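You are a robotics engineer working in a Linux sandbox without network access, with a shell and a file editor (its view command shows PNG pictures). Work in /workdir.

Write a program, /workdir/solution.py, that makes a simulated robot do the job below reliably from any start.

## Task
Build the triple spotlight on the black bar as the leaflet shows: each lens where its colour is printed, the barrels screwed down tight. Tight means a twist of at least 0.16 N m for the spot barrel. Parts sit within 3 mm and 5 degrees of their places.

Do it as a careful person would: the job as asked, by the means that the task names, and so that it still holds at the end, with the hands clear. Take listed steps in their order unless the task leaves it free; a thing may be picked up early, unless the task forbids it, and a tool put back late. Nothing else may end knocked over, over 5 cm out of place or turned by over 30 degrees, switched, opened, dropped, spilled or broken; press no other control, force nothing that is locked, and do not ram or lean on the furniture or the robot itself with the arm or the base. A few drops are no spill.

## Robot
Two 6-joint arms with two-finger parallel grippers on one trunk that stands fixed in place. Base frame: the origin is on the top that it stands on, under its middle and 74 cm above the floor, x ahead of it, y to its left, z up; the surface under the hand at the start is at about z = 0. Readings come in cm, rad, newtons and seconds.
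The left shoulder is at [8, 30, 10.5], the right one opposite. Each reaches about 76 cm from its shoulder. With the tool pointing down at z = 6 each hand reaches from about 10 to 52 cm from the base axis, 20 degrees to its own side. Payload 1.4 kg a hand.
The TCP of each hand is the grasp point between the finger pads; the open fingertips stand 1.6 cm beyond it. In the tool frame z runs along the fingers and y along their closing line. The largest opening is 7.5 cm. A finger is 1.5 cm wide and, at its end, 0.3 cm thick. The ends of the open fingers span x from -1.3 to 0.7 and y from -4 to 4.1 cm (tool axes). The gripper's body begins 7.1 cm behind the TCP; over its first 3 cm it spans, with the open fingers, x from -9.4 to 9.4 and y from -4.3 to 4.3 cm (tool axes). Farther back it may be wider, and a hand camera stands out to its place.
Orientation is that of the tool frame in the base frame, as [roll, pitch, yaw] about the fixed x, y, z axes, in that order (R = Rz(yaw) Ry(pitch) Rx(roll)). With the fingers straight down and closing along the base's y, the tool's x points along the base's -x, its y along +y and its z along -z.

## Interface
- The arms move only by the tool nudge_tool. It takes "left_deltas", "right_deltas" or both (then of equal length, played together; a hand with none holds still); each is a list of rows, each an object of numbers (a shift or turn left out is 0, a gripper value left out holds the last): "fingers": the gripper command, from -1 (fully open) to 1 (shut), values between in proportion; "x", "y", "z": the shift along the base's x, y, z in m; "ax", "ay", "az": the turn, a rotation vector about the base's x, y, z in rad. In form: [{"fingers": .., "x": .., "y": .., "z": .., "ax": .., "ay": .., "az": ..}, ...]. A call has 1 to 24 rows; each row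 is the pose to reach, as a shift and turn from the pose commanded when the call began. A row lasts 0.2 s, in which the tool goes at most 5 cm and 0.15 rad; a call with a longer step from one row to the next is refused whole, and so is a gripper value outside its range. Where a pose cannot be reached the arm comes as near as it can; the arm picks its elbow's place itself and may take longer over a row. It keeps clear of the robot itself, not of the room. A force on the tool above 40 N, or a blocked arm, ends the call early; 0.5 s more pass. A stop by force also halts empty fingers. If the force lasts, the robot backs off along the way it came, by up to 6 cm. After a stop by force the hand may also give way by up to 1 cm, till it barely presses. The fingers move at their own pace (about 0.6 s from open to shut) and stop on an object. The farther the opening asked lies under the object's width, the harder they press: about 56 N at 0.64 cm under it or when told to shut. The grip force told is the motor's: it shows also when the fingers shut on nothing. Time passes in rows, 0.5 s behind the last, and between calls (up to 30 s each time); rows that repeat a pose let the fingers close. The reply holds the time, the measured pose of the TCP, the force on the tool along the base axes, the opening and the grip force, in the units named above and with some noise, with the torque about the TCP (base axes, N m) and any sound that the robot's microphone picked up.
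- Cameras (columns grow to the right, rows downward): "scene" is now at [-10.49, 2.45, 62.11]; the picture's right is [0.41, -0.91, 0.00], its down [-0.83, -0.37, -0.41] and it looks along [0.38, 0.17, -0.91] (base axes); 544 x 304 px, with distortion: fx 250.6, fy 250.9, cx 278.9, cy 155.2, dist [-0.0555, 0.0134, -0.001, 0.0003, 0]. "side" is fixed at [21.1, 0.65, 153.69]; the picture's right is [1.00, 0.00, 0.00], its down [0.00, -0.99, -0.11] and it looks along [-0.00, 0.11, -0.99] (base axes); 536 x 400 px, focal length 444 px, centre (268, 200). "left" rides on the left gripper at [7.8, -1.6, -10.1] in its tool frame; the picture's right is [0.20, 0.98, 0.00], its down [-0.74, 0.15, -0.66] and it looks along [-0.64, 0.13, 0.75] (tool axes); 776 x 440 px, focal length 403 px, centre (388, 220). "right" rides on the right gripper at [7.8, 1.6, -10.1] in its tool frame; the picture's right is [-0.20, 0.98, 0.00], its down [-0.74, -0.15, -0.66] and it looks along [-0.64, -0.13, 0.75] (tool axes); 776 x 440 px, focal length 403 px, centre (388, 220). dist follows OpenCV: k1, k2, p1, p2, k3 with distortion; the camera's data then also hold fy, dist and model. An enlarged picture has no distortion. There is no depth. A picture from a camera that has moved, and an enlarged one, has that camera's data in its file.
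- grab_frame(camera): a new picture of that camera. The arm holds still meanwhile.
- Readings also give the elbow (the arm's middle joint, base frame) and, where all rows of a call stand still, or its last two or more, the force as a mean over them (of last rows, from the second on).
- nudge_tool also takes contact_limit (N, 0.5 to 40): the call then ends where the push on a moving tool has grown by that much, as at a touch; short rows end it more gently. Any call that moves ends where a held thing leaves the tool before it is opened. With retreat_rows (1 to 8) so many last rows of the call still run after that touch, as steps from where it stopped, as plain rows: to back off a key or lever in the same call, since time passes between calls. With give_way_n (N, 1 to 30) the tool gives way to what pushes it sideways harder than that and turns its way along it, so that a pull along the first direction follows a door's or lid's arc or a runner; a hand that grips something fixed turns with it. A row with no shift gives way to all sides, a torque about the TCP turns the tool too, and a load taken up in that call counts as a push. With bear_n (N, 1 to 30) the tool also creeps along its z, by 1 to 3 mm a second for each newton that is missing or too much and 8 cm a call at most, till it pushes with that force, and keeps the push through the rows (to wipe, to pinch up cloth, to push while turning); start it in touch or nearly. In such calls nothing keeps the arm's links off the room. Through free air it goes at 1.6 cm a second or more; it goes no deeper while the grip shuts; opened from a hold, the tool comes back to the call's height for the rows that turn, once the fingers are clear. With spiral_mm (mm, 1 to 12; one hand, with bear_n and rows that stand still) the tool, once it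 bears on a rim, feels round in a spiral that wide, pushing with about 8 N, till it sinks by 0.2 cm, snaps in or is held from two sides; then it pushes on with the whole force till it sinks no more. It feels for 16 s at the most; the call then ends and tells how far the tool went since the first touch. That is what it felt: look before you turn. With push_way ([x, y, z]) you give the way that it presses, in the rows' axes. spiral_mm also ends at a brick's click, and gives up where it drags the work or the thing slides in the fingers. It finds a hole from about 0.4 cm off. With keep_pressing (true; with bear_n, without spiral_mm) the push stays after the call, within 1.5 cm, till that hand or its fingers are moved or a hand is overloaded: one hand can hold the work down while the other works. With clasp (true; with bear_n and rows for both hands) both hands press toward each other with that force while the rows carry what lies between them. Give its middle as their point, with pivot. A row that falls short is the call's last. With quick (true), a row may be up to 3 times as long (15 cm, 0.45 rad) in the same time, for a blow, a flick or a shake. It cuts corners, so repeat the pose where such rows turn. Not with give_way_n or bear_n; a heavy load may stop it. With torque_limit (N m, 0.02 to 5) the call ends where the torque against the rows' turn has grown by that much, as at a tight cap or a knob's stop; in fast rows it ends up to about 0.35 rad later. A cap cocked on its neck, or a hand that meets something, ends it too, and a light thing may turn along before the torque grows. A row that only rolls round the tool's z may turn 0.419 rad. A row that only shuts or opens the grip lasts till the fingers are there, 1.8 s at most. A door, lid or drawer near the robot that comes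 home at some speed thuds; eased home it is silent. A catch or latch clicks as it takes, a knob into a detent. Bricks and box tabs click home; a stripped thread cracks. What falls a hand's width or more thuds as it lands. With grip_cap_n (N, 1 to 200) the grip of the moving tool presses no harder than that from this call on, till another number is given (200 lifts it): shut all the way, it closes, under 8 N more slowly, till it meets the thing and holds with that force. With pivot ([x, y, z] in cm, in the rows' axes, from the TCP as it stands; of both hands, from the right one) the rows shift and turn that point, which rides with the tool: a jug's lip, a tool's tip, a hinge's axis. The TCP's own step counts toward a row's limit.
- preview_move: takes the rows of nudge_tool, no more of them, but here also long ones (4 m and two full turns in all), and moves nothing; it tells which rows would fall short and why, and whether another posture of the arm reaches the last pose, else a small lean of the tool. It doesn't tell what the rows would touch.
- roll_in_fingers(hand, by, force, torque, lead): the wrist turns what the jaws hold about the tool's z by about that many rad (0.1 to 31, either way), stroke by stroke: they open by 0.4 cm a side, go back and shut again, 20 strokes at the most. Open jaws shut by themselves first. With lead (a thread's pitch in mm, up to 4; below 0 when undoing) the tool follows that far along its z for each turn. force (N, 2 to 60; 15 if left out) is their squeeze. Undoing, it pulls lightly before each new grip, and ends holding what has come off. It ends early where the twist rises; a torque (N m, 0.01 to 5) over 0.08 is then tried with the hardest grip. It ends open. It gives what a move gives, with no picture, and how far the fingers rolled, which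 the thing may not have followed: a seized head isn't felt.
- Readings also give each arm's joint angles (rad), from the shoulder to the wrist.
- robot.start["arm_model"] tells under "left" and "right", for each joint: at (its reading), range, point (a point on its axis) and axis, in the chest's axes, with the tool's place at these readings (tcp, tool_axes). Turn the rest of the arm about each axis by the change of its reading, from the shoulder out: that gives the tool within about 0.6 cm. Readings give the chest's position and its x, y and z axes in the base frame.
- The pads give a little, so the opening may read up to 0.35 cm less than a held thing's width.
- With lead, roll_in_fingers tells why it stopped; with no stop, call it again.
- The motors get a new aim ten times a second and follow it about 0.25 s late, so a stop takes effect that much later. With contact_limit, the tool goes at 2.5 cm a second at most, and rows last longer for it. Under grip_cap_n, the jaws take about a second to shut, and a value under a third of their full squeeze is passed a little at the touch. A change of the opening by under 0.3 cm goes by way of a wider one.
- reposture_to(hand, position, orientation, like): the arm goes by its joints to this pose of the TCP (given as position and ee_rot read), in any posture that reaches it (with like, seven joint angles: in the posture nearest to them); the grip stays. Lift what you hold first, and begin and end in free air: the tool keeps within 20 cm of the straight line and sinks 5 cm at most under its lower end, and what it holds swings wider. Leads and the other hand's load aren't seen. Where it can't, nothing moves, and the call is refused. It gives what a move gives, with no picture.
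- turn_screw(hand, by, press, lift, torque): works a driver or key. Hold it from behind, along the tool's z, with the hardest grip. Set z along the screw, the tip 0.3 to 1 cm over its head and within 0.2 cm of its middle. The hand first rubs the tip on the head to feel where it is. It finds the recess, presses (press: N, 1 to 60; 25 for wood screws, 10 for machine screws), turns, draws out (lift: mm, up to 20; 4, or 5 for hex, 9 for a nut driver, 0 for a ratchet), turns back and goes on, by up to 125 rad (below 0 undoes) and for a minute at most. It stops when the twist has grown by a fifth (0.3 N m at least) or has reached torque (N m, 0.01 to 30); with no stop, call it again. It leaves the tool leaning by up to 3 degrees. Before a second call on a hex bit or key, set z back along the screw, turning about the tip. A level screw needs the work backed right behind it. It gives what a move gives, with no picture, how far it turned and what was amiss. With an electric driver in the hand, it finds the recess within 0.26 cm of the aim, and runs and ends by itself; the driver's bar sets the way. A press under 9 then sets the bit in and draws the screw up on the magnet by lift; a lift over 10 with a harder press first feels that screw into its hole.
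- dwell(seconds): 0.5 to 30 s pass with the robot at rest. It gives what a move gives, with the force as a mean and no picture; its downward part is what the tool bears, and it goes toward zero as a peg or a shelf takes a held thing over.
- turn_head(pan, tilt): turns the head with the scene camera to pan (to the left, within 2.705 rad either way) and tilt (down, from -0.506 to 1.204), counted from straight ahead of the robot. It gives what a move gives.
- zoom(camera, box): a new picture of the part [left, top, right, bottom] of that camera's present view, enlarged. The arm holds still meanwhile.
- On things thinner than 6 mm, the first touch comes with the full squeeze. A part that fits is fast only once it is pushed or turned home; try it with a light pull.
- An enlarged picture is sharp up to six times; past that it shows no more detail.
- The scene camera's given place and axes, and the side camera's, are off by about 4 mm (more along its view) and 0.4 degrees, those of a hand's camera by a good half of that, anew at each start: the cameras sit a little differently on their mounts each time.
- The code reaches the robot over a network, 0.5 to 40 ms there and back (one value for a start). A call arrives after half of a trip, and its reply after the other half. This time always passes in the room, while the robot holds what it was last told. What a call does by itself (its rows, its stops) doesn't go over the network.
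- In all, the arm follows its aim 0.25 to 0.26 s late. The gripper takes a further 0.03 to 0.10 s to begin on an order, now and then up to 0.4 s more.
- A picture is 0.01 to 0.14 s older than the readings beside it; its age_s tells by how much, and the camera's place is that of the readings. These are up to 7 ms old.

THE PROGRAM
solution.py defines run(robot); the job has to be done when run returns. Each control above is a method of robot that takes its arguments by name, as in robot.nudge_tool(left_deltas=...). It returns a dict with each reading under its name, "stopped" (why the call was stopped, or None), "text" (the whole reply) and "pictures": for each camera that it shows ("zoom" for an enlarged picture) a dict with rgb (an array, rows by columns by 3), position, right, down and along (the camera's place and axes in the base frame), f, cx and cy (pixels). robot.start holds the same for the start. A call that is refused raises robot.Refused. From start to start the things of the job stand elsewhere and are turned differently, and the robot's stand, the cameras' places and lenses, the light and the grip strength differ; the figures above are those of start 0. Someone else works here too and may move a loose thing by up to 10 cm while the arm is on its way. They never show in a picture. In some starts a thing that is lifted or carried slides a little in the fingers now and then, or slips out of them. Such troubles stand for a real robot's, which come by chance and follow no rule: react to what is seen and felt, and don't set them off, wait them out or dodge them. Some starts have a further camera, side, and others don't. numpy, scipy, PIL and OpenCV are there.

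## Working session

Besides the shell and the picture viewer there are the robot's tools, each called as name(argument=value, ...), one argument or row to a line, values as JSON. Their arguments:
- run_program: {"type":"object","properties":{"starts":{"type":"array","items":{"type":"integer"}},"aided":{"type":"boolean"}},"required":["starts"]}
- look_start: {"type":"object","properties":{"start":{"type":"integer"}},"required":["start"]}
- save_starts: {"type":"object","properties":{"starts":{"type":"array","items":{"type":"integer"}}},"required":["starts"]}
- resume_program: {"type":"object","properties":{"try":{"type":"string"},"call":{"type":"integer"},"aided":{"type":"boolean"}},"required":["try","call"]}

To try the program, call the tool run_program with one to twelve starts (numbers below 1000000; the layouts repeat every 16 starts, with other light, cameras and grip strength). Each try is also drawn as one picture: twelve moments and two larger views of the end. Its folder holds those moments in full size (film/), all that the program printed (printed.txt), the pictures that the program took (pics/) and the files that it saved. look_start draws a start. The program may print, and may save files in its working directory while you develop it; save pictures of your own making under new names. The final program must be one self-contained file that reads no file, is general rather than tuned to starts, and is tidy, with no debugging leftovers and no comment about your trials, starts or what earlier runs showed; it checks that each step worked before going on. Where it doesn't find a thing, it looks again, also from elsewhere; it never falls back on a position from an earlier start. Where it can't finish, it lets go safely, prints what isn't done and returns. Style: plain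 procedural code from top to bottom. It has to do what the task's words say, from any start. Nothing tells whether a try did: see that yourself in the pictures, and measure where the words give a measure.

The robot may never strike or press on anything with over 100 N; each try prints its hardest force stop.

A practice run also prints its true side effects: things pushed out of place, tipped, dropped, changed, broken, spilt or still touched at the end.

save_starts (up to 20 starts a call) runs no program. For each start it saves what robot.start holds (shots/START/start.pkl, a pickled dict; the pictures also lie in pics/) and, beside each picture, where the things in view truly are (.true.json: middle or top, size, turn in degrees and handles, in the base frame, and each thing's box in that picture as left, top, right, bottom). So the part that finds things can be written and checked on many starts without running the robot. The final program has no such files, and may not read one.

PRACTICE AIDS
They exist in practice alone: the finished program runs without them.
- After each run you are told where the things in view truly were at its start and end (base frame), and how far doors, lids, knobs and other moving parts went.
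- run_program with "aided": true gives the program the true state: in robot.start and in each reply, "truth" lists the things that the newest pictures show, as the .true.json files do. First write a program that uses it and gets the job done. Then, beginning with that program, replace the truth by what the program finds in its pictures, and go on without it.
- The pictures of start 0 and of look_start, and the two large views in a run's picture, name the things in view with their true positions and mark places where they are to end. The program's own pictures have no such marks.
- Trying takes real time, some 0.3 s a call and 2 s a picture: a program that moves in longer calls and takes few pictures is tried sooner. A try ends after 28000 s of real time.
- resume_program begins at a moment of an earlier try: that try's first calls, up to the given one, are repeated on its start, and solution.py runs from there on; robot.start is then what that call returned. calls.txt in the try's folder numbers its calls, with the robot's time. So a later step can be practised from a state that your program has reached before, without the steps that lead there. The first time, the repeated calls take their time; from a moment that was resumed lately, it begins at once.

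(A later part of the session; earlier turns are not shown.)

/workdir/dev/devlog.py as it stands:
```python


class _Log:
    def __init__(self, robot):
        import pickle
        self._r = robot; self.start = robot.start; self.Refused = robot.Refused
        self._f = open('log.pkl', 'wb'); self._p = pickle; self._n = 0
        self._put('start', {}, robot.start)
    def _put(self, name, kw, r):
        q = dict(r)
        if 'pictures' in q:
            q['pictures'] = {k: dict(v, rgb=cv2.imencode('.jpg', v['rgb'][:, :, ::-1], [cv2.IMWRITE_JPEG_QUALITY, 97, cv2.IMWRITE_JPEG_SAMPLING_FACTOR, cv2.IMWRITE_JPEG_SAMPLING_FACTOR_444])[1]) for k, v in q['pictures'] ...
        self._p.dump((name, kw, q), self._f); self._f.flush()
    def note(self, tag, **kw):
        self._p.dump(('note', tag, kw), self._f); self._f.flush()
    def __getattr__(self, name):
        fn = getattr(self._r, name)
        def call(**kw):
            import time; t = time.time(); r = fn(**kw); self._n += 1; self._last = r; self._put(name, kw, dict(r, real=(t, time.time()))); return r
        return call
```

View /tmp/a.png

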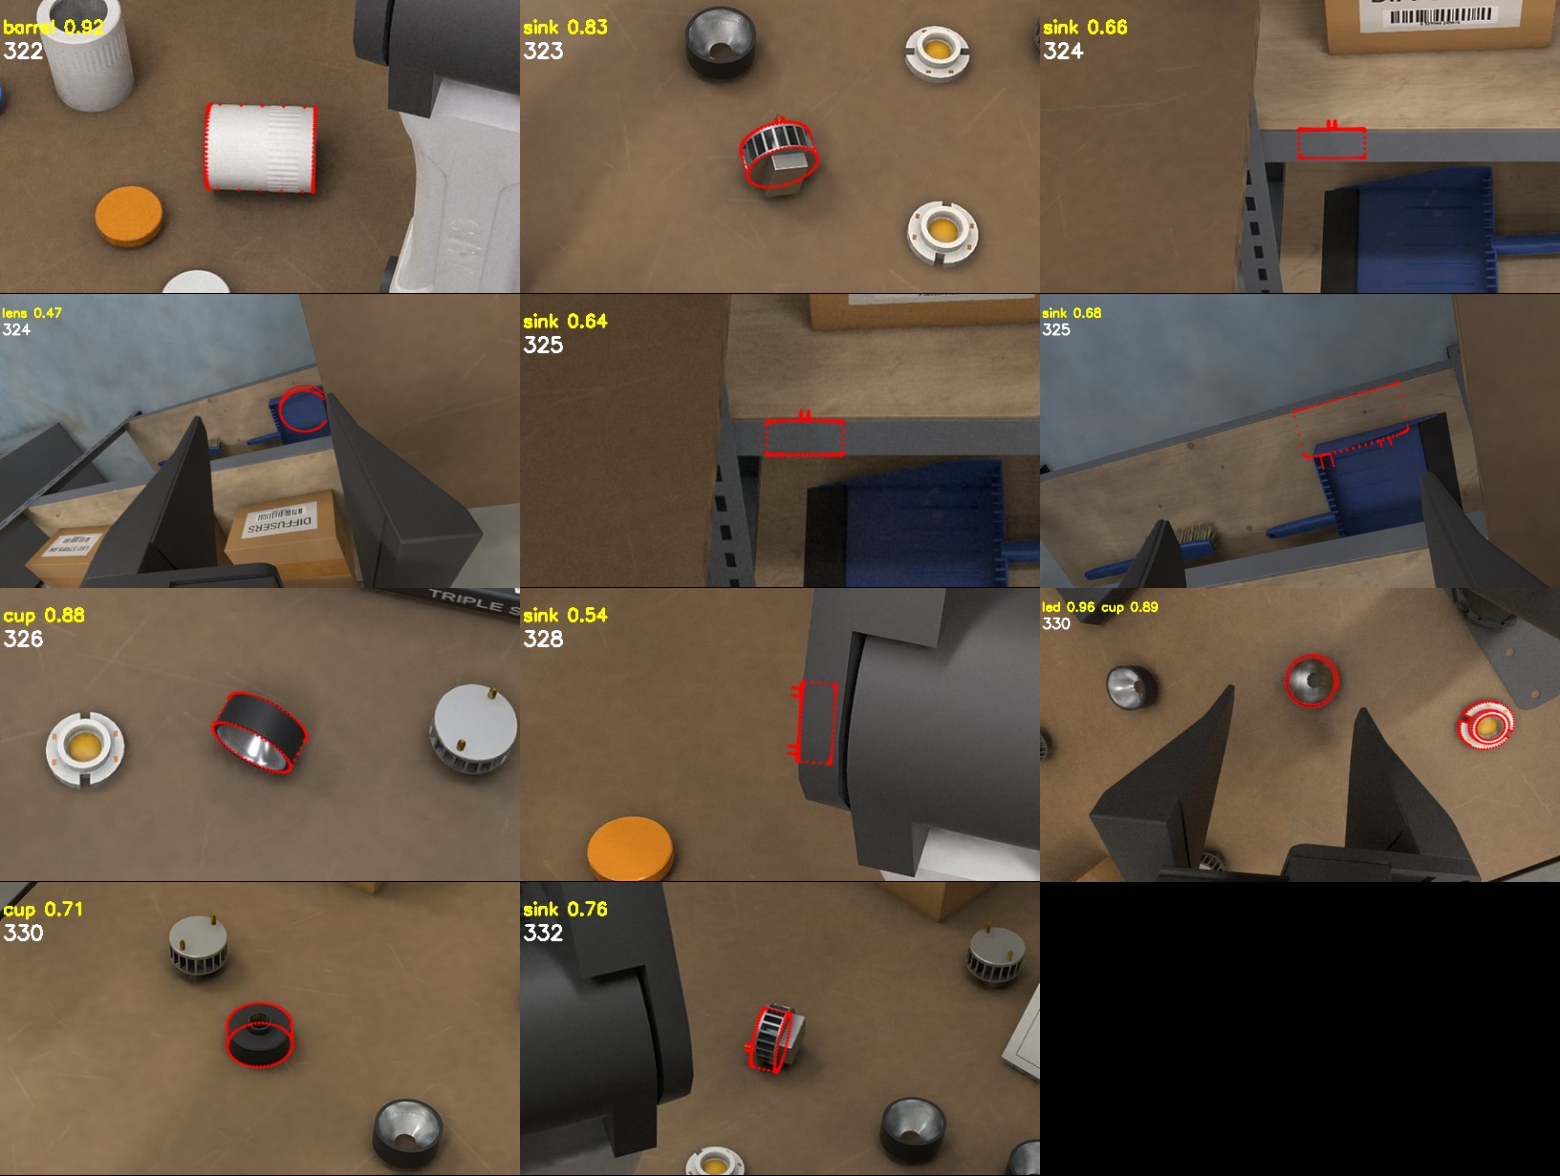

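View /tmp/b.png

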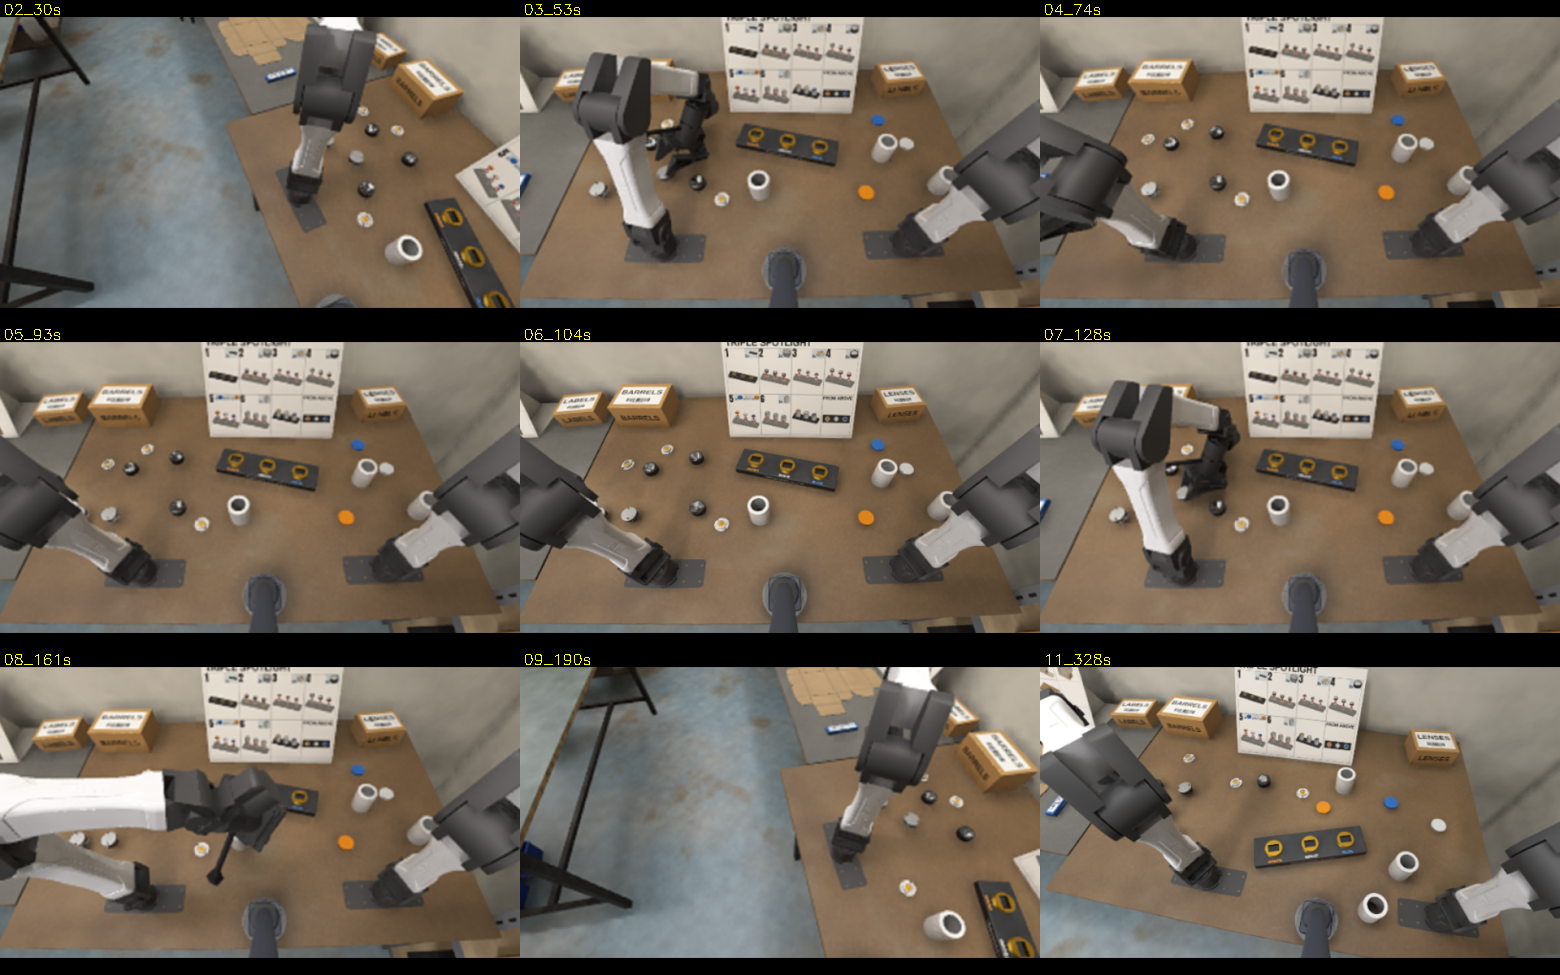

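```bash
cd /workdir; ls; ls src dev; wc -l src/*; cat build.sh
```

```text
build.sh
dev
mont.py
pics
runs
shots
solution.py
src
start0
dev:
a1.py
a2.py
a27.py
a27b.py
a3.py
a4.py
a5.py
arm.py
b1.py
b2.py
b3.py
base.py
bench.py
bshow.py
c1.py
c10.py
c11.py
c12.py
c13.py
c2.py
c3.py
c4.py
c5.py
c6.py
c7.py
c8.py
c9.py
cal1.pkl
calls.py
ctx.sh
det.py
devlog.py
dims.py
dims2.py
ds.py
e1.py
e2.py
e3.py
e4.py
e5.py
ed.py
em.py
f1.py
f2.py
f3.py
f4.py
f5.py
fing.py
g1.py
g2.py
h1.py
h2.py
ins.py
j1.py
j2.py
j3.py
j4.py
kin.py
lint.py
m1.py
mock.py
off.py
p27.py
p28.py
p30.py
p35.py
p37.py
pv.py
pv2.py
pv3.py
pv4.py
reach.py
replay.py
replay2.py
s1.py
solution_026.py
solution_033.py
solution_final_a.py
sp.py
src_022
src_024
src_025
src_025b
src_026
src_033
src_034
sv.py
t1.py
t10.py
t11.py
t12.py
t2.py
t3.py
t4.py
t5.py
t6.py
t7.py
t8.py
t8b.py
t9.py
trace.py
trk.py
truth.py
vis.py
x1.py
x2.py
x3.py
x4.py
x5.py
x6.py
x7.py
y1.py

src:
10_head.py
20_geom.py
30_track.py
35_find.py
40_move.py
50_plan.py
60_map.py
70_handle.py
80_run.py
  109 src/10_head.py
  143 src/20_geom.py
  289 src/30_track.py
  174 src/35_find.py
  251 src/40_move.py
  288 src/50_plan.py
  195 src/60_map.py
  409 src/70_handle.py
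  114 src/80_run.py
 1972 total
#!/bin/bash
cd /workdir
if [ "$1" = final ]; then cat src/*.py > solution.py; else cat src/*.py dev/devlog.py dev/trace.py $@ > solution.py; fi
python3 -c "import ast;ast.parse(open('/workdir/solution.py').read())" && wc -l solution.py
```

```bash
cd /workdir; diff -ru dev/src_034 src
```

```text
diff -ru dev/src_034/10_head.py src/10_head.py
--- dev/src_034/10_head.py	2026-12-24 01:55:43.760540216 +0000
+++ src/10_head.py	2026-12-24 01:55:43.805300713 +0000
@@ -78,16 +78,19 @@
 MAP_LOW, MAP_HIGH = np.array([-20.0, -85.0]), np.array([85.0, 85.0])
 
 # The grasps to choose from.
-TILTS = np.array([0.0, 0.1, 0.2, 0.3, 0.45, 0.6, -0.2, -0.35, -0.5, -0.65])
+TILTS = np.array([0.0, 0.1, 0.2, 0.3, 0.45, 0.6, 0.72, -0.2, -0.35, -0.5, -0.65])
 HEADINGS = np.arange(48) * np.pi / 24
 
+# The parts that are tall enough to fall over, and how far they may then lean.
+TALL, LEANS = ("sink", "cup", "barrel"), (0.45, 0.73, 1.01, 1.29, 1.57)
+
 # The merit that a model's fit to a picture has to have, and the merit that leaves no doubt.
 CONFIRMED, CERTAIN = 0.5, 0.65
 
 # The doubt about a thing's place, lean and yaw as a hand sees it: after a long, a short and a tiny move;
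-# for a part on the way down to it; for a part that is held, that has been let go and that has slid.
+# for a part on the way down to it or fallen over; for a part that is held, that has been let go and that has slid.
 FAR, NEAR, CLOSE = (1.2, 0.05, 0.05), (0.45, 0.025, 0.025), (0.2, 0.01, 0.01)
-ABOVE, BESIDE = (0.6, 0.04, 0.05), (0.25, 0.015, 0.03)
+ABOVE, BESIDE, FALLEN = (0.6, 0.04, 0.05), (0.25, 0.015, 0.03), (0.25, 0.12, 0.12)
 HELD, LET_GO, SLID = (0.15, 0.015, 0.03), (0.25, 0.04, 0.05), (0.8, 0.15, 0.1)
 
 # Grips in N: the light one slips on a barrel that has come down. Twists in N m, as read with the wrist's friction.
diff -ru dev/src_034/20_geom.py src/20_geom.py
--- dev/src_034/20_geom.py	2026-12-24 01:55:43.761134016 +0000
+++ src/20_geom.py	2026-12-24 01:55:43.807244803 +0000
@@ -42,6 +42,11 @@
     return np.arccos(np.clip(matrix[2, 2], -1, 1))
 
 
+def lean_vector(matrix):
+    """The shortest turn that takes the vertical to a pose's axis."""
+    return unit(np.cross(UP, matrix[:3, 2])) * lean_of(matrix)
+
+
 def wrapped(angle, period=2 * np.pi):
     return (angle + period / 2) % period - period / 2
 
diff -ru dev/src_034/30_track.py src/30_track.py
--- dev/src_034/30_track.py	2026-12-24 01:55:43.761256006 +0000
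+++ src/30_track.py	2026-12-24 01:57:31.546184081 +0000
@@ -216,7 +216,7 @@
         edges = np.c_[carry(option, rows[:, :3]), rows[:, 3:] @ option[:3, :3].T]
         edges = edges[~hidden(edges[:, :3], eye, solids_of(kind, option), -0.04)]
         pixels, normals = edge_pixels(view, edges)
-        scores.append(agreement(field, pixels[None], normals)[0] * len(edges))
+        scores.append(agreement(field, pixels[None], normals)[0] * len(edges) if len(edges) else 0.0)
     return options[int(np.argmax(scores))]
 
 
diff -ru dev/src_034/35_find.py src/35_find.py
--- dev/src_034/35_find.py	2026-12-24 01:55:43.761885706 +0000
+++ src/35_find.py	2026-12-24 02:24:15.390633425 +0000
@@ -135,6 +135,30 @@
     return any(looks_like(view, carry(bar, place + [SEATS[seat], 0, 0]), look) for place in places for look in looks)
 
 
+def lying(kind, place, heading, lean):
+    """The pose of a part that leans toward the heading, its middle over the place and its rim on the table."""
+    radius, bottom, top = PARTS[kind]["solids"][0]
+    rotation = turn([0, 0, heading]) @ turn([0, lean, 0])
+    middle = np.r_[place[:2], (top - bottom) / 2 * np.cos(lean) + radius * np.sin(lean)]
+    return pose(middle - rotation @ UP * (bottom + top) / 2, rotation)
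+
+
+def fit_fallen(view, kind, place):
+    """The best pose of a part that has fallen over near a place, and its merit."""
+    shifts = np.array([pose(shift) for shift in level_grid((-2, -2), (2.1, 2.1), 0.2, 0.0).reshape(-1, 3)])
+    options = []
+    for lean, heading in itertools.product(LEANS, HEADINGS[::2]):
+        guess = lying(kind, place, heading, lean)
+        edges = visible_edges(view, alone(kind), guess)
+        if len(edges) > 20:
+            scores = agreements(view, thinned(view, edges, 0.2), shifts, 0.12)
+            options.append((shifts[scores.argmax()] @ guess, scores.max()))
+    for count in (14, 4):
+        options = sorted(options, key=lambda option: -option[1])[:count]
+        options = [fit_part(view, kind, guess, FALLEN, np.pi / 2) for guess, _ in options]
+    return best_of((None, 0.0), *[(placed, merit) for placed, merit in options if lean_of(placed) > 0.3])
+
+
 def overhang_map(views):
     """For each square cm, how far it lies beyond the bare table: under the leaflet, a carton or past an edge."""
     bare = share_of_views(views, lambda shade: (np.abs(shade + [0.04, 0]) < [0.16, 0.65]).all(-1), 0.0, 1.0) > 0.1
diff -ru dev/src_034/40_move.py src/40_move.py
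--- dev/src_034/40_move.py	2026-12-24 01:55:43.760902306 +0000
+++ src/40_move.py	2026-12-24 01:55:43.808127333 +0000
@@ -219,12 +219,13 @@
 
 
 def level(hand, view, placed, known, fixed=False):
-    """Corrects the arm's readings so that a thing seen stands upright at its known height; gives its pose then.
+    """Corrects the arm's readings so that a thing seen has its known lean and height; gives its pose then.
 
     For a fixed thing, its known place and yaw count as well.
     """
     arm, point = ARMS[hand], tool_now(hand)[:3, 3]
-    rotation = known[:3, :3] @ placed[:3, :3].T if fixed else turn(unit(np.cross(placed[:3, 2], UP)) * lean_of(placed))
+    rotation = turn(unit(lean_vector(placed)) * (lean_of(known) - lean_of(placed)))
+    rotation = known[:3, :3] @ placed[:3, :3].T if fixed else rotation
     placed = about(point, rotation) @ placed
     step = (known - placed)[:3, 3] * (1.0 if fixed else UP)
     slant = turn([0, 0, -bearing(hand, point + step)]) @ turn_vector(rotation @ slant_at(hand, point))
diff -ru dev/src_034/50_plan.py src/50_plan.py
--- dev/src_034/50_plan.py	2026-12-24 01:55:43.761659776 +0000
+++ src/50_plan.py	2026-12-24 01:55:43.808877603 +0000
@@ -6,6 +6,14 @@
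     return solids[0][0], 3.6 if kind == "sink" else solids[-1][2]
 
 
+def middle_of(thing):
+    return carry(thing["pose"], (0, 0, extent(thing["kind"])[1] / 2))
+
+
+def has_fallen(thing):
+    return lean_of(thing["pose"]) > 0.2
+
+
 def open_width(kind):
     return min(7.5, 2 * extent(kind)[0] + 2.2)
 
@@ -37,8 +45,10 @@
     """The same for all that stands on the table, except for one loose thing or one stack."""
     columns = robot_columns(hand)
     for thing in world["loose"]:
-        (x, y, z), (radius, height) = thing["pose"][:3, 3], extent(thing["kind"])
-        columns += [] if thing is without else [(x, y, radius, z + height)]
+        (x, y, z), (radius, height) = middle_of(thing), extent(thing["kind"])
+        if has_fallen(thing):
+            radius, height = np.hypot(radius, height / 2), 2.2 * radius
+        columns += [] if thing is without else [(x, y, radius, z + height / 2)]
     if world["bar"] is not None:
         columns += [(*carry(world["bar"], (x, 0, 0))[:2], 4.6, BAR_TOP) for x in np.linspace(-13, 13, 9)]
         for x, stack in zip(SEATS, world["stacks"]):
@@ -98,24 +108,29 @@
                             for mishap in ARMS[hand]["mishaps"] if np.linalg.norm((tools[0] - mishap)[:2, 3]) < 10)
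 
 
-def grasp_pose(kind, position, heading, tilt):
-    """The tool's pose with the pads' ends on the part's axis and their lowest corner at the part's grip height."""
+def grasp_pose(kind, position, heading, tilt, lean=(0, 0, 0)):
+    """The tool's pose with the pads' ends on the part's axis and their lowest corner at the part's grip height.
+
+    Where the part leans, the whole grasp leans with it.
+    """
     rotation = pointing(heading, tilt)
     across = np.clip(0.05 + 0.6 * tilt, -0.2, 0.3)
     corner = FINGER_INNER[0 if tilt > 0 else 1, 0]
     point = position + UP * (PARTS[kind]["tip"] + (corner - across) * np.sin(tilt))
-    return pose(point - rotation @ [across, 0, 1.48], rotation)
+    return about(position, turn(lean)) @ pose(point - rotation @ [across, 0, 1.48], rotation)
 
 
-def grasp_costs(world, hand, kind, position, without, rise):
-    """The strain of each tilt and heading at a place and so far above it."""
+def grasp_costs(world, hand, kind, position, without, rise, lean=(0, 0, 0)):
+    """The strain of each tilt and heading at a place and so far above it, for level jaws that clear the table."""
     points, columns = hand_points(open_width(kind)), columns_of(world, hand, without)
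     columns = columns[np.linalg.norm(columns[:, :2] - position[:2], axis=1) < 26]
     columns = np.vstack([columns, robot_columns(hand)[:1]])
     costs = np.full((len(TILTS), len(HEADINGS)), np.inf)
     for (i, tilt), (j, heading) in itertools.product(enumerate(TILTS), enumerate(HEADINGS)):
-        tool = grasp_pose(kind, position, heading, tilt)
-        costs[i, j] = strain(world, hand, (tool, raised(tool, rise)), points, columns) + abs(tilt)
+        tool = grasp_pose(kind, position, heading, tilt, lean)
+        if abs(tool[2, 1]) < 0.2 and (carry(tool, points)[:, 2] + 0.1 * points[:, 2]).min() > 0:
+            awkward = np.arccos(min(1.0, -tool[2, 2])) + 3 * abs(tool[2, 1])
+            costs[i, j] = strain(world, hand, (tool, raised(tool, rise)), points, columns) + awkward
     return costs
 
 
@@ -167,7 +182,7 @@
     at_seat = {(hand, seat): seat_costs(world, hand, kind, seat) for hand in HANDS for seat in seats}
     moves, at_spot = [], []
     for thing, hand in itertools.product(things, HANDS):
-        start = grasp_costs(world, hand, kind, thing["pose"][:3, 3], thing, 2.5)
+        start = grasp_costs(world, hand, kind, thing["pose"][:3, 3], thing, 2.5, lean_vector(thing["pose"]))
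         for seat in [seat for seat in seats if thing["colour"] in (None, world["colours"][seat])]:
             move = dict(direct_move(world, thing, start, at_seat[hand, seat]),
                         thing=thing, hand=hand, seat=seat, spot=None)
diff -ru dev/src_034/60_map.py src/60_map.py
--- dev/src_034/60_map.py	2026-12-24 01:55:43.762007376 +0000
+++ src/60_map.py	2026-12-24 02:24:15.390763365 +0000
@@ -148,6 +148,28 @@
         raise Setback("the colours on the bar could not be read")
 
 
+def odd_places(world, views, step=0.5):
+    """Where the head sees something grey on the table, as large as a part, that the map does not account for."""
+    grid, eye = level_grid(MAP_LOW, MAP_HIGH, step, 0.0), views[len(views) // 2]["pose"][:3, 3]
+    columns = columns_of(world, None)
+    odd = share_of_views(views, lambda shade: shade[..., 0] < -0.2, 0.0, step) > 0.4
+    odd[odd] = ~hidden(grid[odd], eye, [(pose((x, y, 0)), r, 0.0, top) for x, y, r, top in columns if top < 12], 0.6)
+    patches, count = ndimage.label(ndimage.binary_opening(ndimage.binary_closing(odd)))
+    patches = sorted([grid[patches == patch] for patch in range(1, count + 1)], key=len, reverse=True)
+    places = [(patch + (eye - patch) * 2.2 / eye[2]).mean(0) for patch in patches if 4 < len(patch) * step ** 2 < 80]
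+    return [place for place in places if overhang(world, place[None])[0] < 0 < clearances(place[None], columns)[0]]
+
+
+def look_for_fallen(robot, world, views):
+    for place in odd_places(world, views):
+        kinds = [kind for kind in TALL if (kind, None) in missing(world)]
+        if kinds:
+            view = head_view(robot, place, 6.5)
+            placed, merit, kind = best_of(*[(*fit_fallen(view, kind, place), kind) for kind in kinds])
+            if merit > CONFIRMED:
+                world["loose"].append(dict(kind=kind, colour=None, pose=placed, relays=0))
+
+
 def survey(robot, world):
     """Maps the table from the head. A part that does not show is taken from the last map, or sought by hand."""
     views = sweep(robot, np.linspace(-1.2, 1.2, 5) + 0.2 * np.sin(2.0 * world["setbacks"]), (-0.29, 0.0, 0.29))
@@ -162,6 +184,8 @@
         if label(thing) in missing(world):
             add_unknown(world, [thing])
     find_on_seats(world, bar_view, bar)
+    if world["setbacks"]:
+        look_for_fallen(robot, world, views)
     for lookout, hand in itertools.product(LOOKOUTS, HANDS):
         if missing(world) and not ARMS[hand]["held"]:
             make_way(robot, world, hand)
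diff -ru dev/src_034/70_handle.py src/70_handle.py
--- dev/src_034/70_handle.py	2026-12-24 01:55:43.762220636 +0000
+++ src/70_handle.py	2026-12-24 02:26:54.503706211 +0000
@@ -1,13 +1,26 @@
 # ---------------------------------------------------------------- picking up and setting down
 
 def sight_part(robot, hand, thing, doubt):
-    """Brings a standing part's pose up to date from a close picture; tells whether the part is there."""
+    """Brings a part's pose up to date from a close picture; gives the fit's merit, or 0 if the part is not there."""
     radius, height = extent(thing["kind"])
+    doubt = np.maximum(doubt, FALLEN) if has_fallen(thing) else doubt
     view = hand_view(robot, hand, carry(thing["pose"], (0, 0, 0.6 * height)), radius + 0.25 * height + 2.2 * doubt[0])
     placed, merit = fit_part(view, thing["kind"], thing["pose"], doubt, np.pi / 2)
-    if merit > CONFIRMED:
-        thing["pose"] = level(hand, view, placed, thing["pose"])
-    return merit > CONFIRMED
+    if merit < CONFIRMED:
+        return 0.0
+    thing["pose"] = level(hand, view, placed, thing["pose"])
+    return merit
+
+
+def sight_fallen(robot, hand, thing, least):
+    """The same for a part that may have fallen over, if it then fits the picture better than the given merit."""
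+    kind, place = thing["kind"], middle_of(thing)
+    view = hand_view(robot, hand, place, 6.0)
+    placed, merit = fit_fallen(view, kind, place)
+    if merit < least:
+        return 0.0
+    thing["pose"] = level(hand, view, placed, lying(kind, place, 0.0, lean_of(placed)))
+    return merit
 
 
 def forget(world, thing):
@@ -15,7 +28,7 @@
 
 
 def on_bar(thing):
-    return thing["pose"][2, 3] > 1.0
+    return thing["pose"][2, 3] > 1.0 and not has_fallen(thing)
 
 
 def whereabouts(world, view, thing):
@@ -28,7 +41,8 @@
 
 
 def grasp_of(move):
-    return grasp_pose(move["thing"]["kind"], move["thing"]["pose"][:3, 3], move["heading"], move["tilt"])
+    kind, placed = move["thing"]["kind"], move["thing"]["pose"]
+    return grasp_pose(kind, placed[:3, 3], move["heading"], move["tilt"], lean_vector(placed))
 
 
 def overlook(world, move):
@@ -51,11 +65,13 @@
     make_way(robot, world, hand)
     ARMS[hand]["fingers"] = 1 - open_width(thing["kind"]) / 3.75
     travel(robot, world, hand, overlook(world, move))
-    view, found = hand_view(robot, hand), False
-    for guess in whereabouts(world, view, thing):
+    view, found = hand_view(robot, hand), 0.0
+    for guess in [] if has_fallen(thing) else whereabouts(world, view, thing):
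         if not found:
             thing["pose"] = guess
             found = sight_part(robot, hand, thing, FAR)
+    if found < CERTAIN and thing["kind"] in TALL and not on_bar(thing):
+        found = sight_fallen(robot, hand, thing, max(CERTAIN, found + 0.1)) or found
     around = parts_near(world, aim_view(view, hand), thing["pose"][:3, 3], 16)
     if not found or any(distance(other, thing) < 2 and label(other) != label(thing) for other in around):
         forget(world, thing)
@@ -63,7 +79,8 @@
     count = len(world["loose"])
     add_unknown(world, around)
     turned = wrapped(yaw_of(thing["pose"]) - yaw_of(planned["pose"]), np.pi) if thing["kind"] in KEYED else 0.0
-    return distance(thing, planned) < 2.5 and abs(turned) < 0.15 and len(world["loose"]) == count
+    tipped = np.linalg.norm(lean_vector(thing["pose"]) - lean_vector(planned["pose"]))
+    return distance(thing, planned) < 2.5 and max(abs(turned), tipped) < 0.15 and len(world["loose"]) == count
 
 
 def grip(robot, hand, kind, force=FIRM_GRIP):
```

```bash
cd /workdir; cat src/10_head.py src/20_geom.py
```

```text
"""Builds the triple spotlight: heat sinks, LED modules, reflector cups, lenses, barrels.

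The head camera maps the table. Each grasp and each insertion is then steered by the hand's
camera, which fits edge models of the parts, and is checked by another look afterwards.
Lengths are in cm, angles in rad, poses are 4 x 4 matrices in the base frame.
"""
import contextlib
import itertools
from collections import Counter

import cv2
import numpy as np
from scipy import ndimage
from scipy.spatial.transform import Rotation

HANDS = ("left", "right")
UP = np.array([0.0, 0.0, 1.0])

# The arm: joint ranges (the elbow is kept bent), how far friction keeps each joint behind its command,
# and the run-up that settles this.
LOW = np.array([-2.58, -1.536, 0.62, -1.536, -1.536, -2.06])
HIGH = np.array([2.58, 2.06, 3.054, 1.5, 1.536, 2.06])
LAG_RISING = np.array([0.0087, 0.017, 0.018, 0.024, 0.018, 0.014])
LAG_FALLING = np.array([0.0087, 0.026, 0.018, 0.024, 0.018, 0.014])
RUN_UP = np.array([0.012, 0.016, 0.016, 0.02, 0.02, 0.02])
READING_SIGNS = {"left": np.array([-1, 1, 1, 1, -1, -1]), "right": np.ones(6)}
WRIST_TO_TCP = np.array([4.4, 0.0, 16.63])

# Points on the motor that stands out from the wrist, in the tool frame of a hand that is neither yawed nor rolled.
WRIST_MOTOR = np.array([(x, 3.2 * np.cos(angle), 3.2 * np.sin(angle)) for x in (-2.5, -5.6, -8.8)
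                        for angle in np.arange(8) * np.pi / 4]) - WRIST_TO_TCP

# A finger's outline in the tool frame: x, distance outward from the pad, z.
FINGER_INNER = np.array([[0.6, 0, 1.48], [-0.51, 0, 1.48], [-1.73, 0, 0.13], [-4.99, 0.23, -3.4]])
FINGER_OUTER = np.array([[0.6, 0.26, 1.48], [0.6, 0.75, -1.24], [0.6, 2.15, -4.6]])

# The parts, each in a frame at the middle of its underside.
# solids: cylinders (radius, bottom, top); rings: circular edges (radius, height); face: the clearest of them;
# tip: height of the fingertips in the grasp; seat: its height when fitted; depth: how far it slides in.
PARTS = {
    "sink": dict(solids=[(2.1, 1.0, 2.8)], rings=[(2.04, 2.8), (2.1, 2.74), (2.1, 1.0)],
                 face=(2.08, 2.8), tip=1.45, seat=2.4, depth=1.0),
    "led": dict(solids=[(2.0, 0.0, 0.6), (1.35, 0.6, 1.2)],
                rings=[(2.0, 0.6), (2.0, 0.0), (1.35, 0.6), (1.35, 1.2), (1.04, 1.2)],
                face=(2.0, 0.6), tip=0.14, seat=5.2, depth=0.8),
    "cup": dict(solids=[(2.2, 0.5, 2.3)], rings=[(1.96, 2.3), (2.2, 2.3), (2.2, 0.5)],
                face=(2.1, 2.3), tip=1.0, seat=5.9, depth=0.5),
    "lens": dict(solids=[(2.2, 0.4, 1.2)], rings=[(2.12, 1.2), (2.2, 1.115), (2.2, 0.4)],
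                 face=(2.17, 1.15), tip=0.72, seat=7.8, depth=0.4),
    "barrel": dict(solids=[(2.8, 0.0, 7.0)], rings=[(1.93, 7.0), (2.72, 7.0), (2.8, 6.9), (2.8, 0.0)],
                   face=(1.93, 7.0), tip=4.2, seat=2.4, depth=6.6),
}
ORDER, KEYED = list(PARTS), ("sink", "led")
SEATS = (-10.0, 0.0, 10.0)
PIN_OFFSET, PIN_RADIUS = 1.7, 0.2
NOTCH_HALF_WIDTH, NOTCH_ROOT = 0.26, 1.45
BAR_HALF_LENGTH, BAR_HALF_WIDTH, BAR_TOP = 15.4, 4.2, 2.4
COLLAR_RADIUS, COLLAR_TOP, THREAD_START, POCKET = 2.33, 3.4, 0.5, (1.54, 1.04)

# How the parts look along circles (radius, height[, half of the arc that faces the camera]): the ranges of
# warmth and lightness, compared with the table's, of the lightness's spread and of its deepest dip.
GREY, EVEN = (-0.75, -0.18), (0.0, 0.09)
LOOKS = {
    ("sink", None): {(0.6, 2.8): dict(warmth=GREY, lightness=(-0.05, 9), spread=EVEN),
                     (1.2, 2.8): dict(spread=EVEN), (1.7, 3.1): dict(warmth=GREY, dip=(0.25, 9))},
    ("led", None): {(0.4, 0.7): dict(warmth=(0.3, 9)), (1.2, 1.2): dict(warmth=GREY, lightness=(0.4, 9)),
                    (1.7, 0.6): dict(warmth=GREY, lightness=(0.35, 9))},
    ("cup", None): {(1.3, 2.3): dict(warmth=GREY, lightness=(-0.6, 0.7), spread=(0.11, 9)),
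                    (2.08, 2.3): dict(warmth=(-0.75, -0.1), lightness=(-9, 0.05)),
                    (2.2, 1.4, 1.0): dict(lightness=(-9, -0.2))},
    ("lens", "amber"): {(r, 1.2): dict(warmth=(0.45, 9), lightness=(-0.3, 9), dip=(0, 0.5)) for r in (0.6, 1.7)},
    ("lens", "white"): {(r, 1.2): dict(warmth=GREY, lightness=(0.45, 9), dip=(0, 0.2)) for r in (0.6, 1.2, 1.7)},
    ("lens", "blue"): {(r, 1.2): dict(warmth=(-9, -1.0), spread=(0, 0.2)) for r in (0.6, 1.7)},
    ("barrel", None): {(1.2, 7.0): dict(warmth=(-0.75, 0.1), lightness=(-9, 0.3)),
                       (2.36, 7.0): dict(warmth=GREY, lightness=(0.5, 9), spread=(0, 0.15)),
                       (2.8, 5.0, 1.0): dict(warmth=GREY, lightness=(0.0, 9))},
}
MAP_LOW, MAP_HIGH = np.array([-20.0, -85.0]), np.array([85.0, 85.0])

# The grasps to choose from.
TILTS = np.array([0.0, 0.1, 0.2, 0.3, 0.45, 0.6, 0.72, -0.2, -0.35, -0.5, -0.65])
HEADINGS = np.arange(48) * np.pi / 24

# The parts that are tall enough to fall over, and how far they may then lean.
TALL, LEANS = ("sink", "cup", "barrel"), (0.45, 0.73, 1.01, 1.29, 1.57)

# The merit that a model's fit to a picture has to have, and the merit that leaves no doubt.
CONFIRMED, CERTAIN = 0.5, 0.65

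# The doubt about a thing's place, lean and yaw as a hand sees it: after a long, a short and a tiny move;
# for a part on the way down to it or fallen over; for a part that is held, that has been let go and that has slid.
FAR, NEAR, CLOSE = (1.2, 0.05, 0.05), (0.45, 0.025, 0.025), (0.2, 0.01, 0.01)
ABOVE, BESIDE, FALLEN = (0.6, 0.04, 0.05), (0.25, 0.015, 0.03), (0.25, 0.12, 0.12)
HELD, LET_GO, SLID = (0.15, 0.015, 0.03), (0.25, 0.04, 0.05), (0.8, 0.15, 0.1)

# Grips in N: the light one slips on a barrel that has come down. Twists in N m, as read with the wrist's friction.
FIRM_GRIP, LIGHT_GRIP = 25, 12
SNUG_TWIST, TIGHT_TWIST = 0.17, 0.4

# A barrel that stops before it has been turned this far is not down.
LEAST_TURN = 4 * np.pi

# Where a hand looks for what the head cannot see: the arm's swing and reach, and the hand's turn.
LOOKOUTS = ((0.7, 16, 1.6), (0.55, 30, 1.2), (0.0, 22, 0.0), (-0.7, 20, -1.4), (0.7, 24, 0.0), (-0.7, 24, 0.0),
            (-0.5, 34, -1.4), (-0.5, 34, 1.4))

ARMS = {}


# ---------------------------------------------------------------- geometry

def turn(vector):
    return cv2.Rodrigues(np.array(vector, float))[0]


def turn_vector(matrix):
    return Rotation.from_matrix(matrix[:3, :3]).as_rotvec()


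def pose(position=(0, 0, 0), rotation=np.eye(3)):
    matrix = np.eye(4)
    matrix[:3, :3], matrix[:3, 3] = rotation, position
    return matrix


def upright(position, yaw=0.0):
    return pose(position, turn([0, 0, yaw]))


def inverse(matrix):
    return np.linalg.inv(matrix)


def carry(matrix, points):
    return np.asarray(points, float) @ matrix[:3, :3].T + matrix[:3, 3]


def raised(matrix, height):
    return pose(UP * height) @ matrix


def about(point, rotation):
    return pose(point - rotation @ point, rotation)


def yaw_of(matrix):
    return np.arctan2(matrix[1, 0] - matrix[0, 1], matrix[0, 0] + matrix[1, 1])


def lean_of(matrix):
    return np.arccos(np.clip(matrix[2, 2], -1, 1))


def lean_vector(matrix):
    """The shortest turn that takes the vertical to a pose's axis."""
    return unit(np.cross(UP, matrix[:3, 2])) * lean_of(matrix)


def wrapped(angle, period=2 * np.pi):
    return (angle + period / 2) % period - period / 2


def unit(vectors):
    return vectors / np.maximum(np.linalg.norm(vectors, axis=-1, keepdims=True), 1e-9)


def read_pose(hand, joints):
    """Forward kinematics: the tool's pose as the robot reads it."""
    rotation = turn([0, 0, joints[0]])
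    position = ARMS[hand]["shoulder"] + rotation @ [2.0, 0, 0]
    for angle, link in zip(joints[1:4], ([0, 0, 26.4], [-6.0, 0, 24.5], [0, 0, 7.4])):
        rotation = rotation @ turn([0, angle, 0])
        position = position + rotation @ link
    rotation = rotation @ turn([joints[4], 0, 0]) @ turn([0, 0, joints[5]])
    return pose(position + rotation @ WRIST_TO_TCP, rotation)


def read_joints(hand, tool):
    """Inverse kinematics of a pose as read, elbow up; None where the arm is too short."""
    wrist = carry(tool, -WRIST_TO_TCP) - ARMS[hand]["shoulder"]
    swing = np.arctan2(wrist[1], wrist[0])
    local = turn([0, 0, -swing]) @ tool[:3, :3]
    pitch = np.arctan2(local[0, 2], local[2, 2]) % (2 * np.pi)
    out = np.hypot(wrist[0], wrist[1]) - 2.0 - 7.4 * np.sin(pitch)
    high = wrist[2] - 7.4 * np.cos(pitch)
    upper, fore = 26.4, np.hypot(6.0, 24.5)
    cosine = (out ** 2 + high ** 2 - upper ** 2 - fore ** 2) / (2 * upper * fore)
    if abs(cosine) > 0.99:
        return None
    bend = np.arccos(cosine)
    shoulder = np.arctan2(out, high) - np.arctan2(fore * np.sin(bend), upper + fore * cosine)
    elbow = bend + np.arctan2(6.0, 24.5)
    return np.array([swing, shoulder, elbow, pitch - shoulder - elbow,
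                     -np.arcsin(np.clip(local[1, 2], -1, 1)), np.arctan2(local[1, 0], local[1, 1])])


def slant_at(hand, position):
    """The turn from the tool as read to the true tool; it swings round with the arm."""
    return turn(turn([0, 0, bearing(hand, position)]) @ ARMS[hand]["slant"])


def tool_pose(hand, joints):
    """The tool's true pose, as far as the camera has shown it."""
    tool = read_pose(hand, joints)
    position = tool[:3, 3] + ARMS[hand]["shift"]
    return pose(position, slant_at(hand, position) @ tool[:3, :3])


def joints_for(hand, tool):
    return read_joints(hand, pose(tool[:3, 3] - ARMS[hand]["shift"], slant_at(hand, tool[:3, 3]).T @ tool[:3, :3]))


def upper_limits(joints):
    """The wrist comes to its stop at a lower reading as the arm stretches."""
    return HIGH - [0, 0, 0, 0.12 * max(0.0, 1.75 - joints[2]), 0, 0]


def joint_room(joints):
    """How far the joints are from the nearest end of their ranges."""
    return -1.0 if joints is None else min((joints - LOW).min(), (upper_limits(joints) - joints).min())


def tool_now(hand):
    return tool_pose(hand, ARMS[hand]["read"])


def square_under(hand):
    return tuple(4.0 * np.round(tool_now(hand)[:2, 3] / 4.0))


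def expect_error(hand, place):
    """Takes the readings' error to be like those that the camera has shown near this place."""
    arm = ARMS[hand]
    if arm["errors"]:
        weights = (1 + ((np.array(list(arm["errors"])) - place[:2]) ** 2).sum(1) / 36) ** -2
        arm["shift"], arm["slant"] = np.average(list(arm["errors"].values()), axis=0, weights=weights)


def pointing(heading, tilt=0.0):
    """Fingers down, their camera looking toward the heading, and leaning that way by the tilt."""
    return turn([0, 0, heading]) @ turn([0, -tilt, 0]) @ np.diag([-1.0, 1.0, -1.0])


def reach_of(hand, points):
    return np.linalg.norm((points - ARMS[hand]["shoulder"])[..., :2], axis=-1)


def bearing(hand, point):
    offset = point[:2] - ARMS[hand]["shoulder"][:2]
    return np.arctan2(offset[1], offset[0])
```

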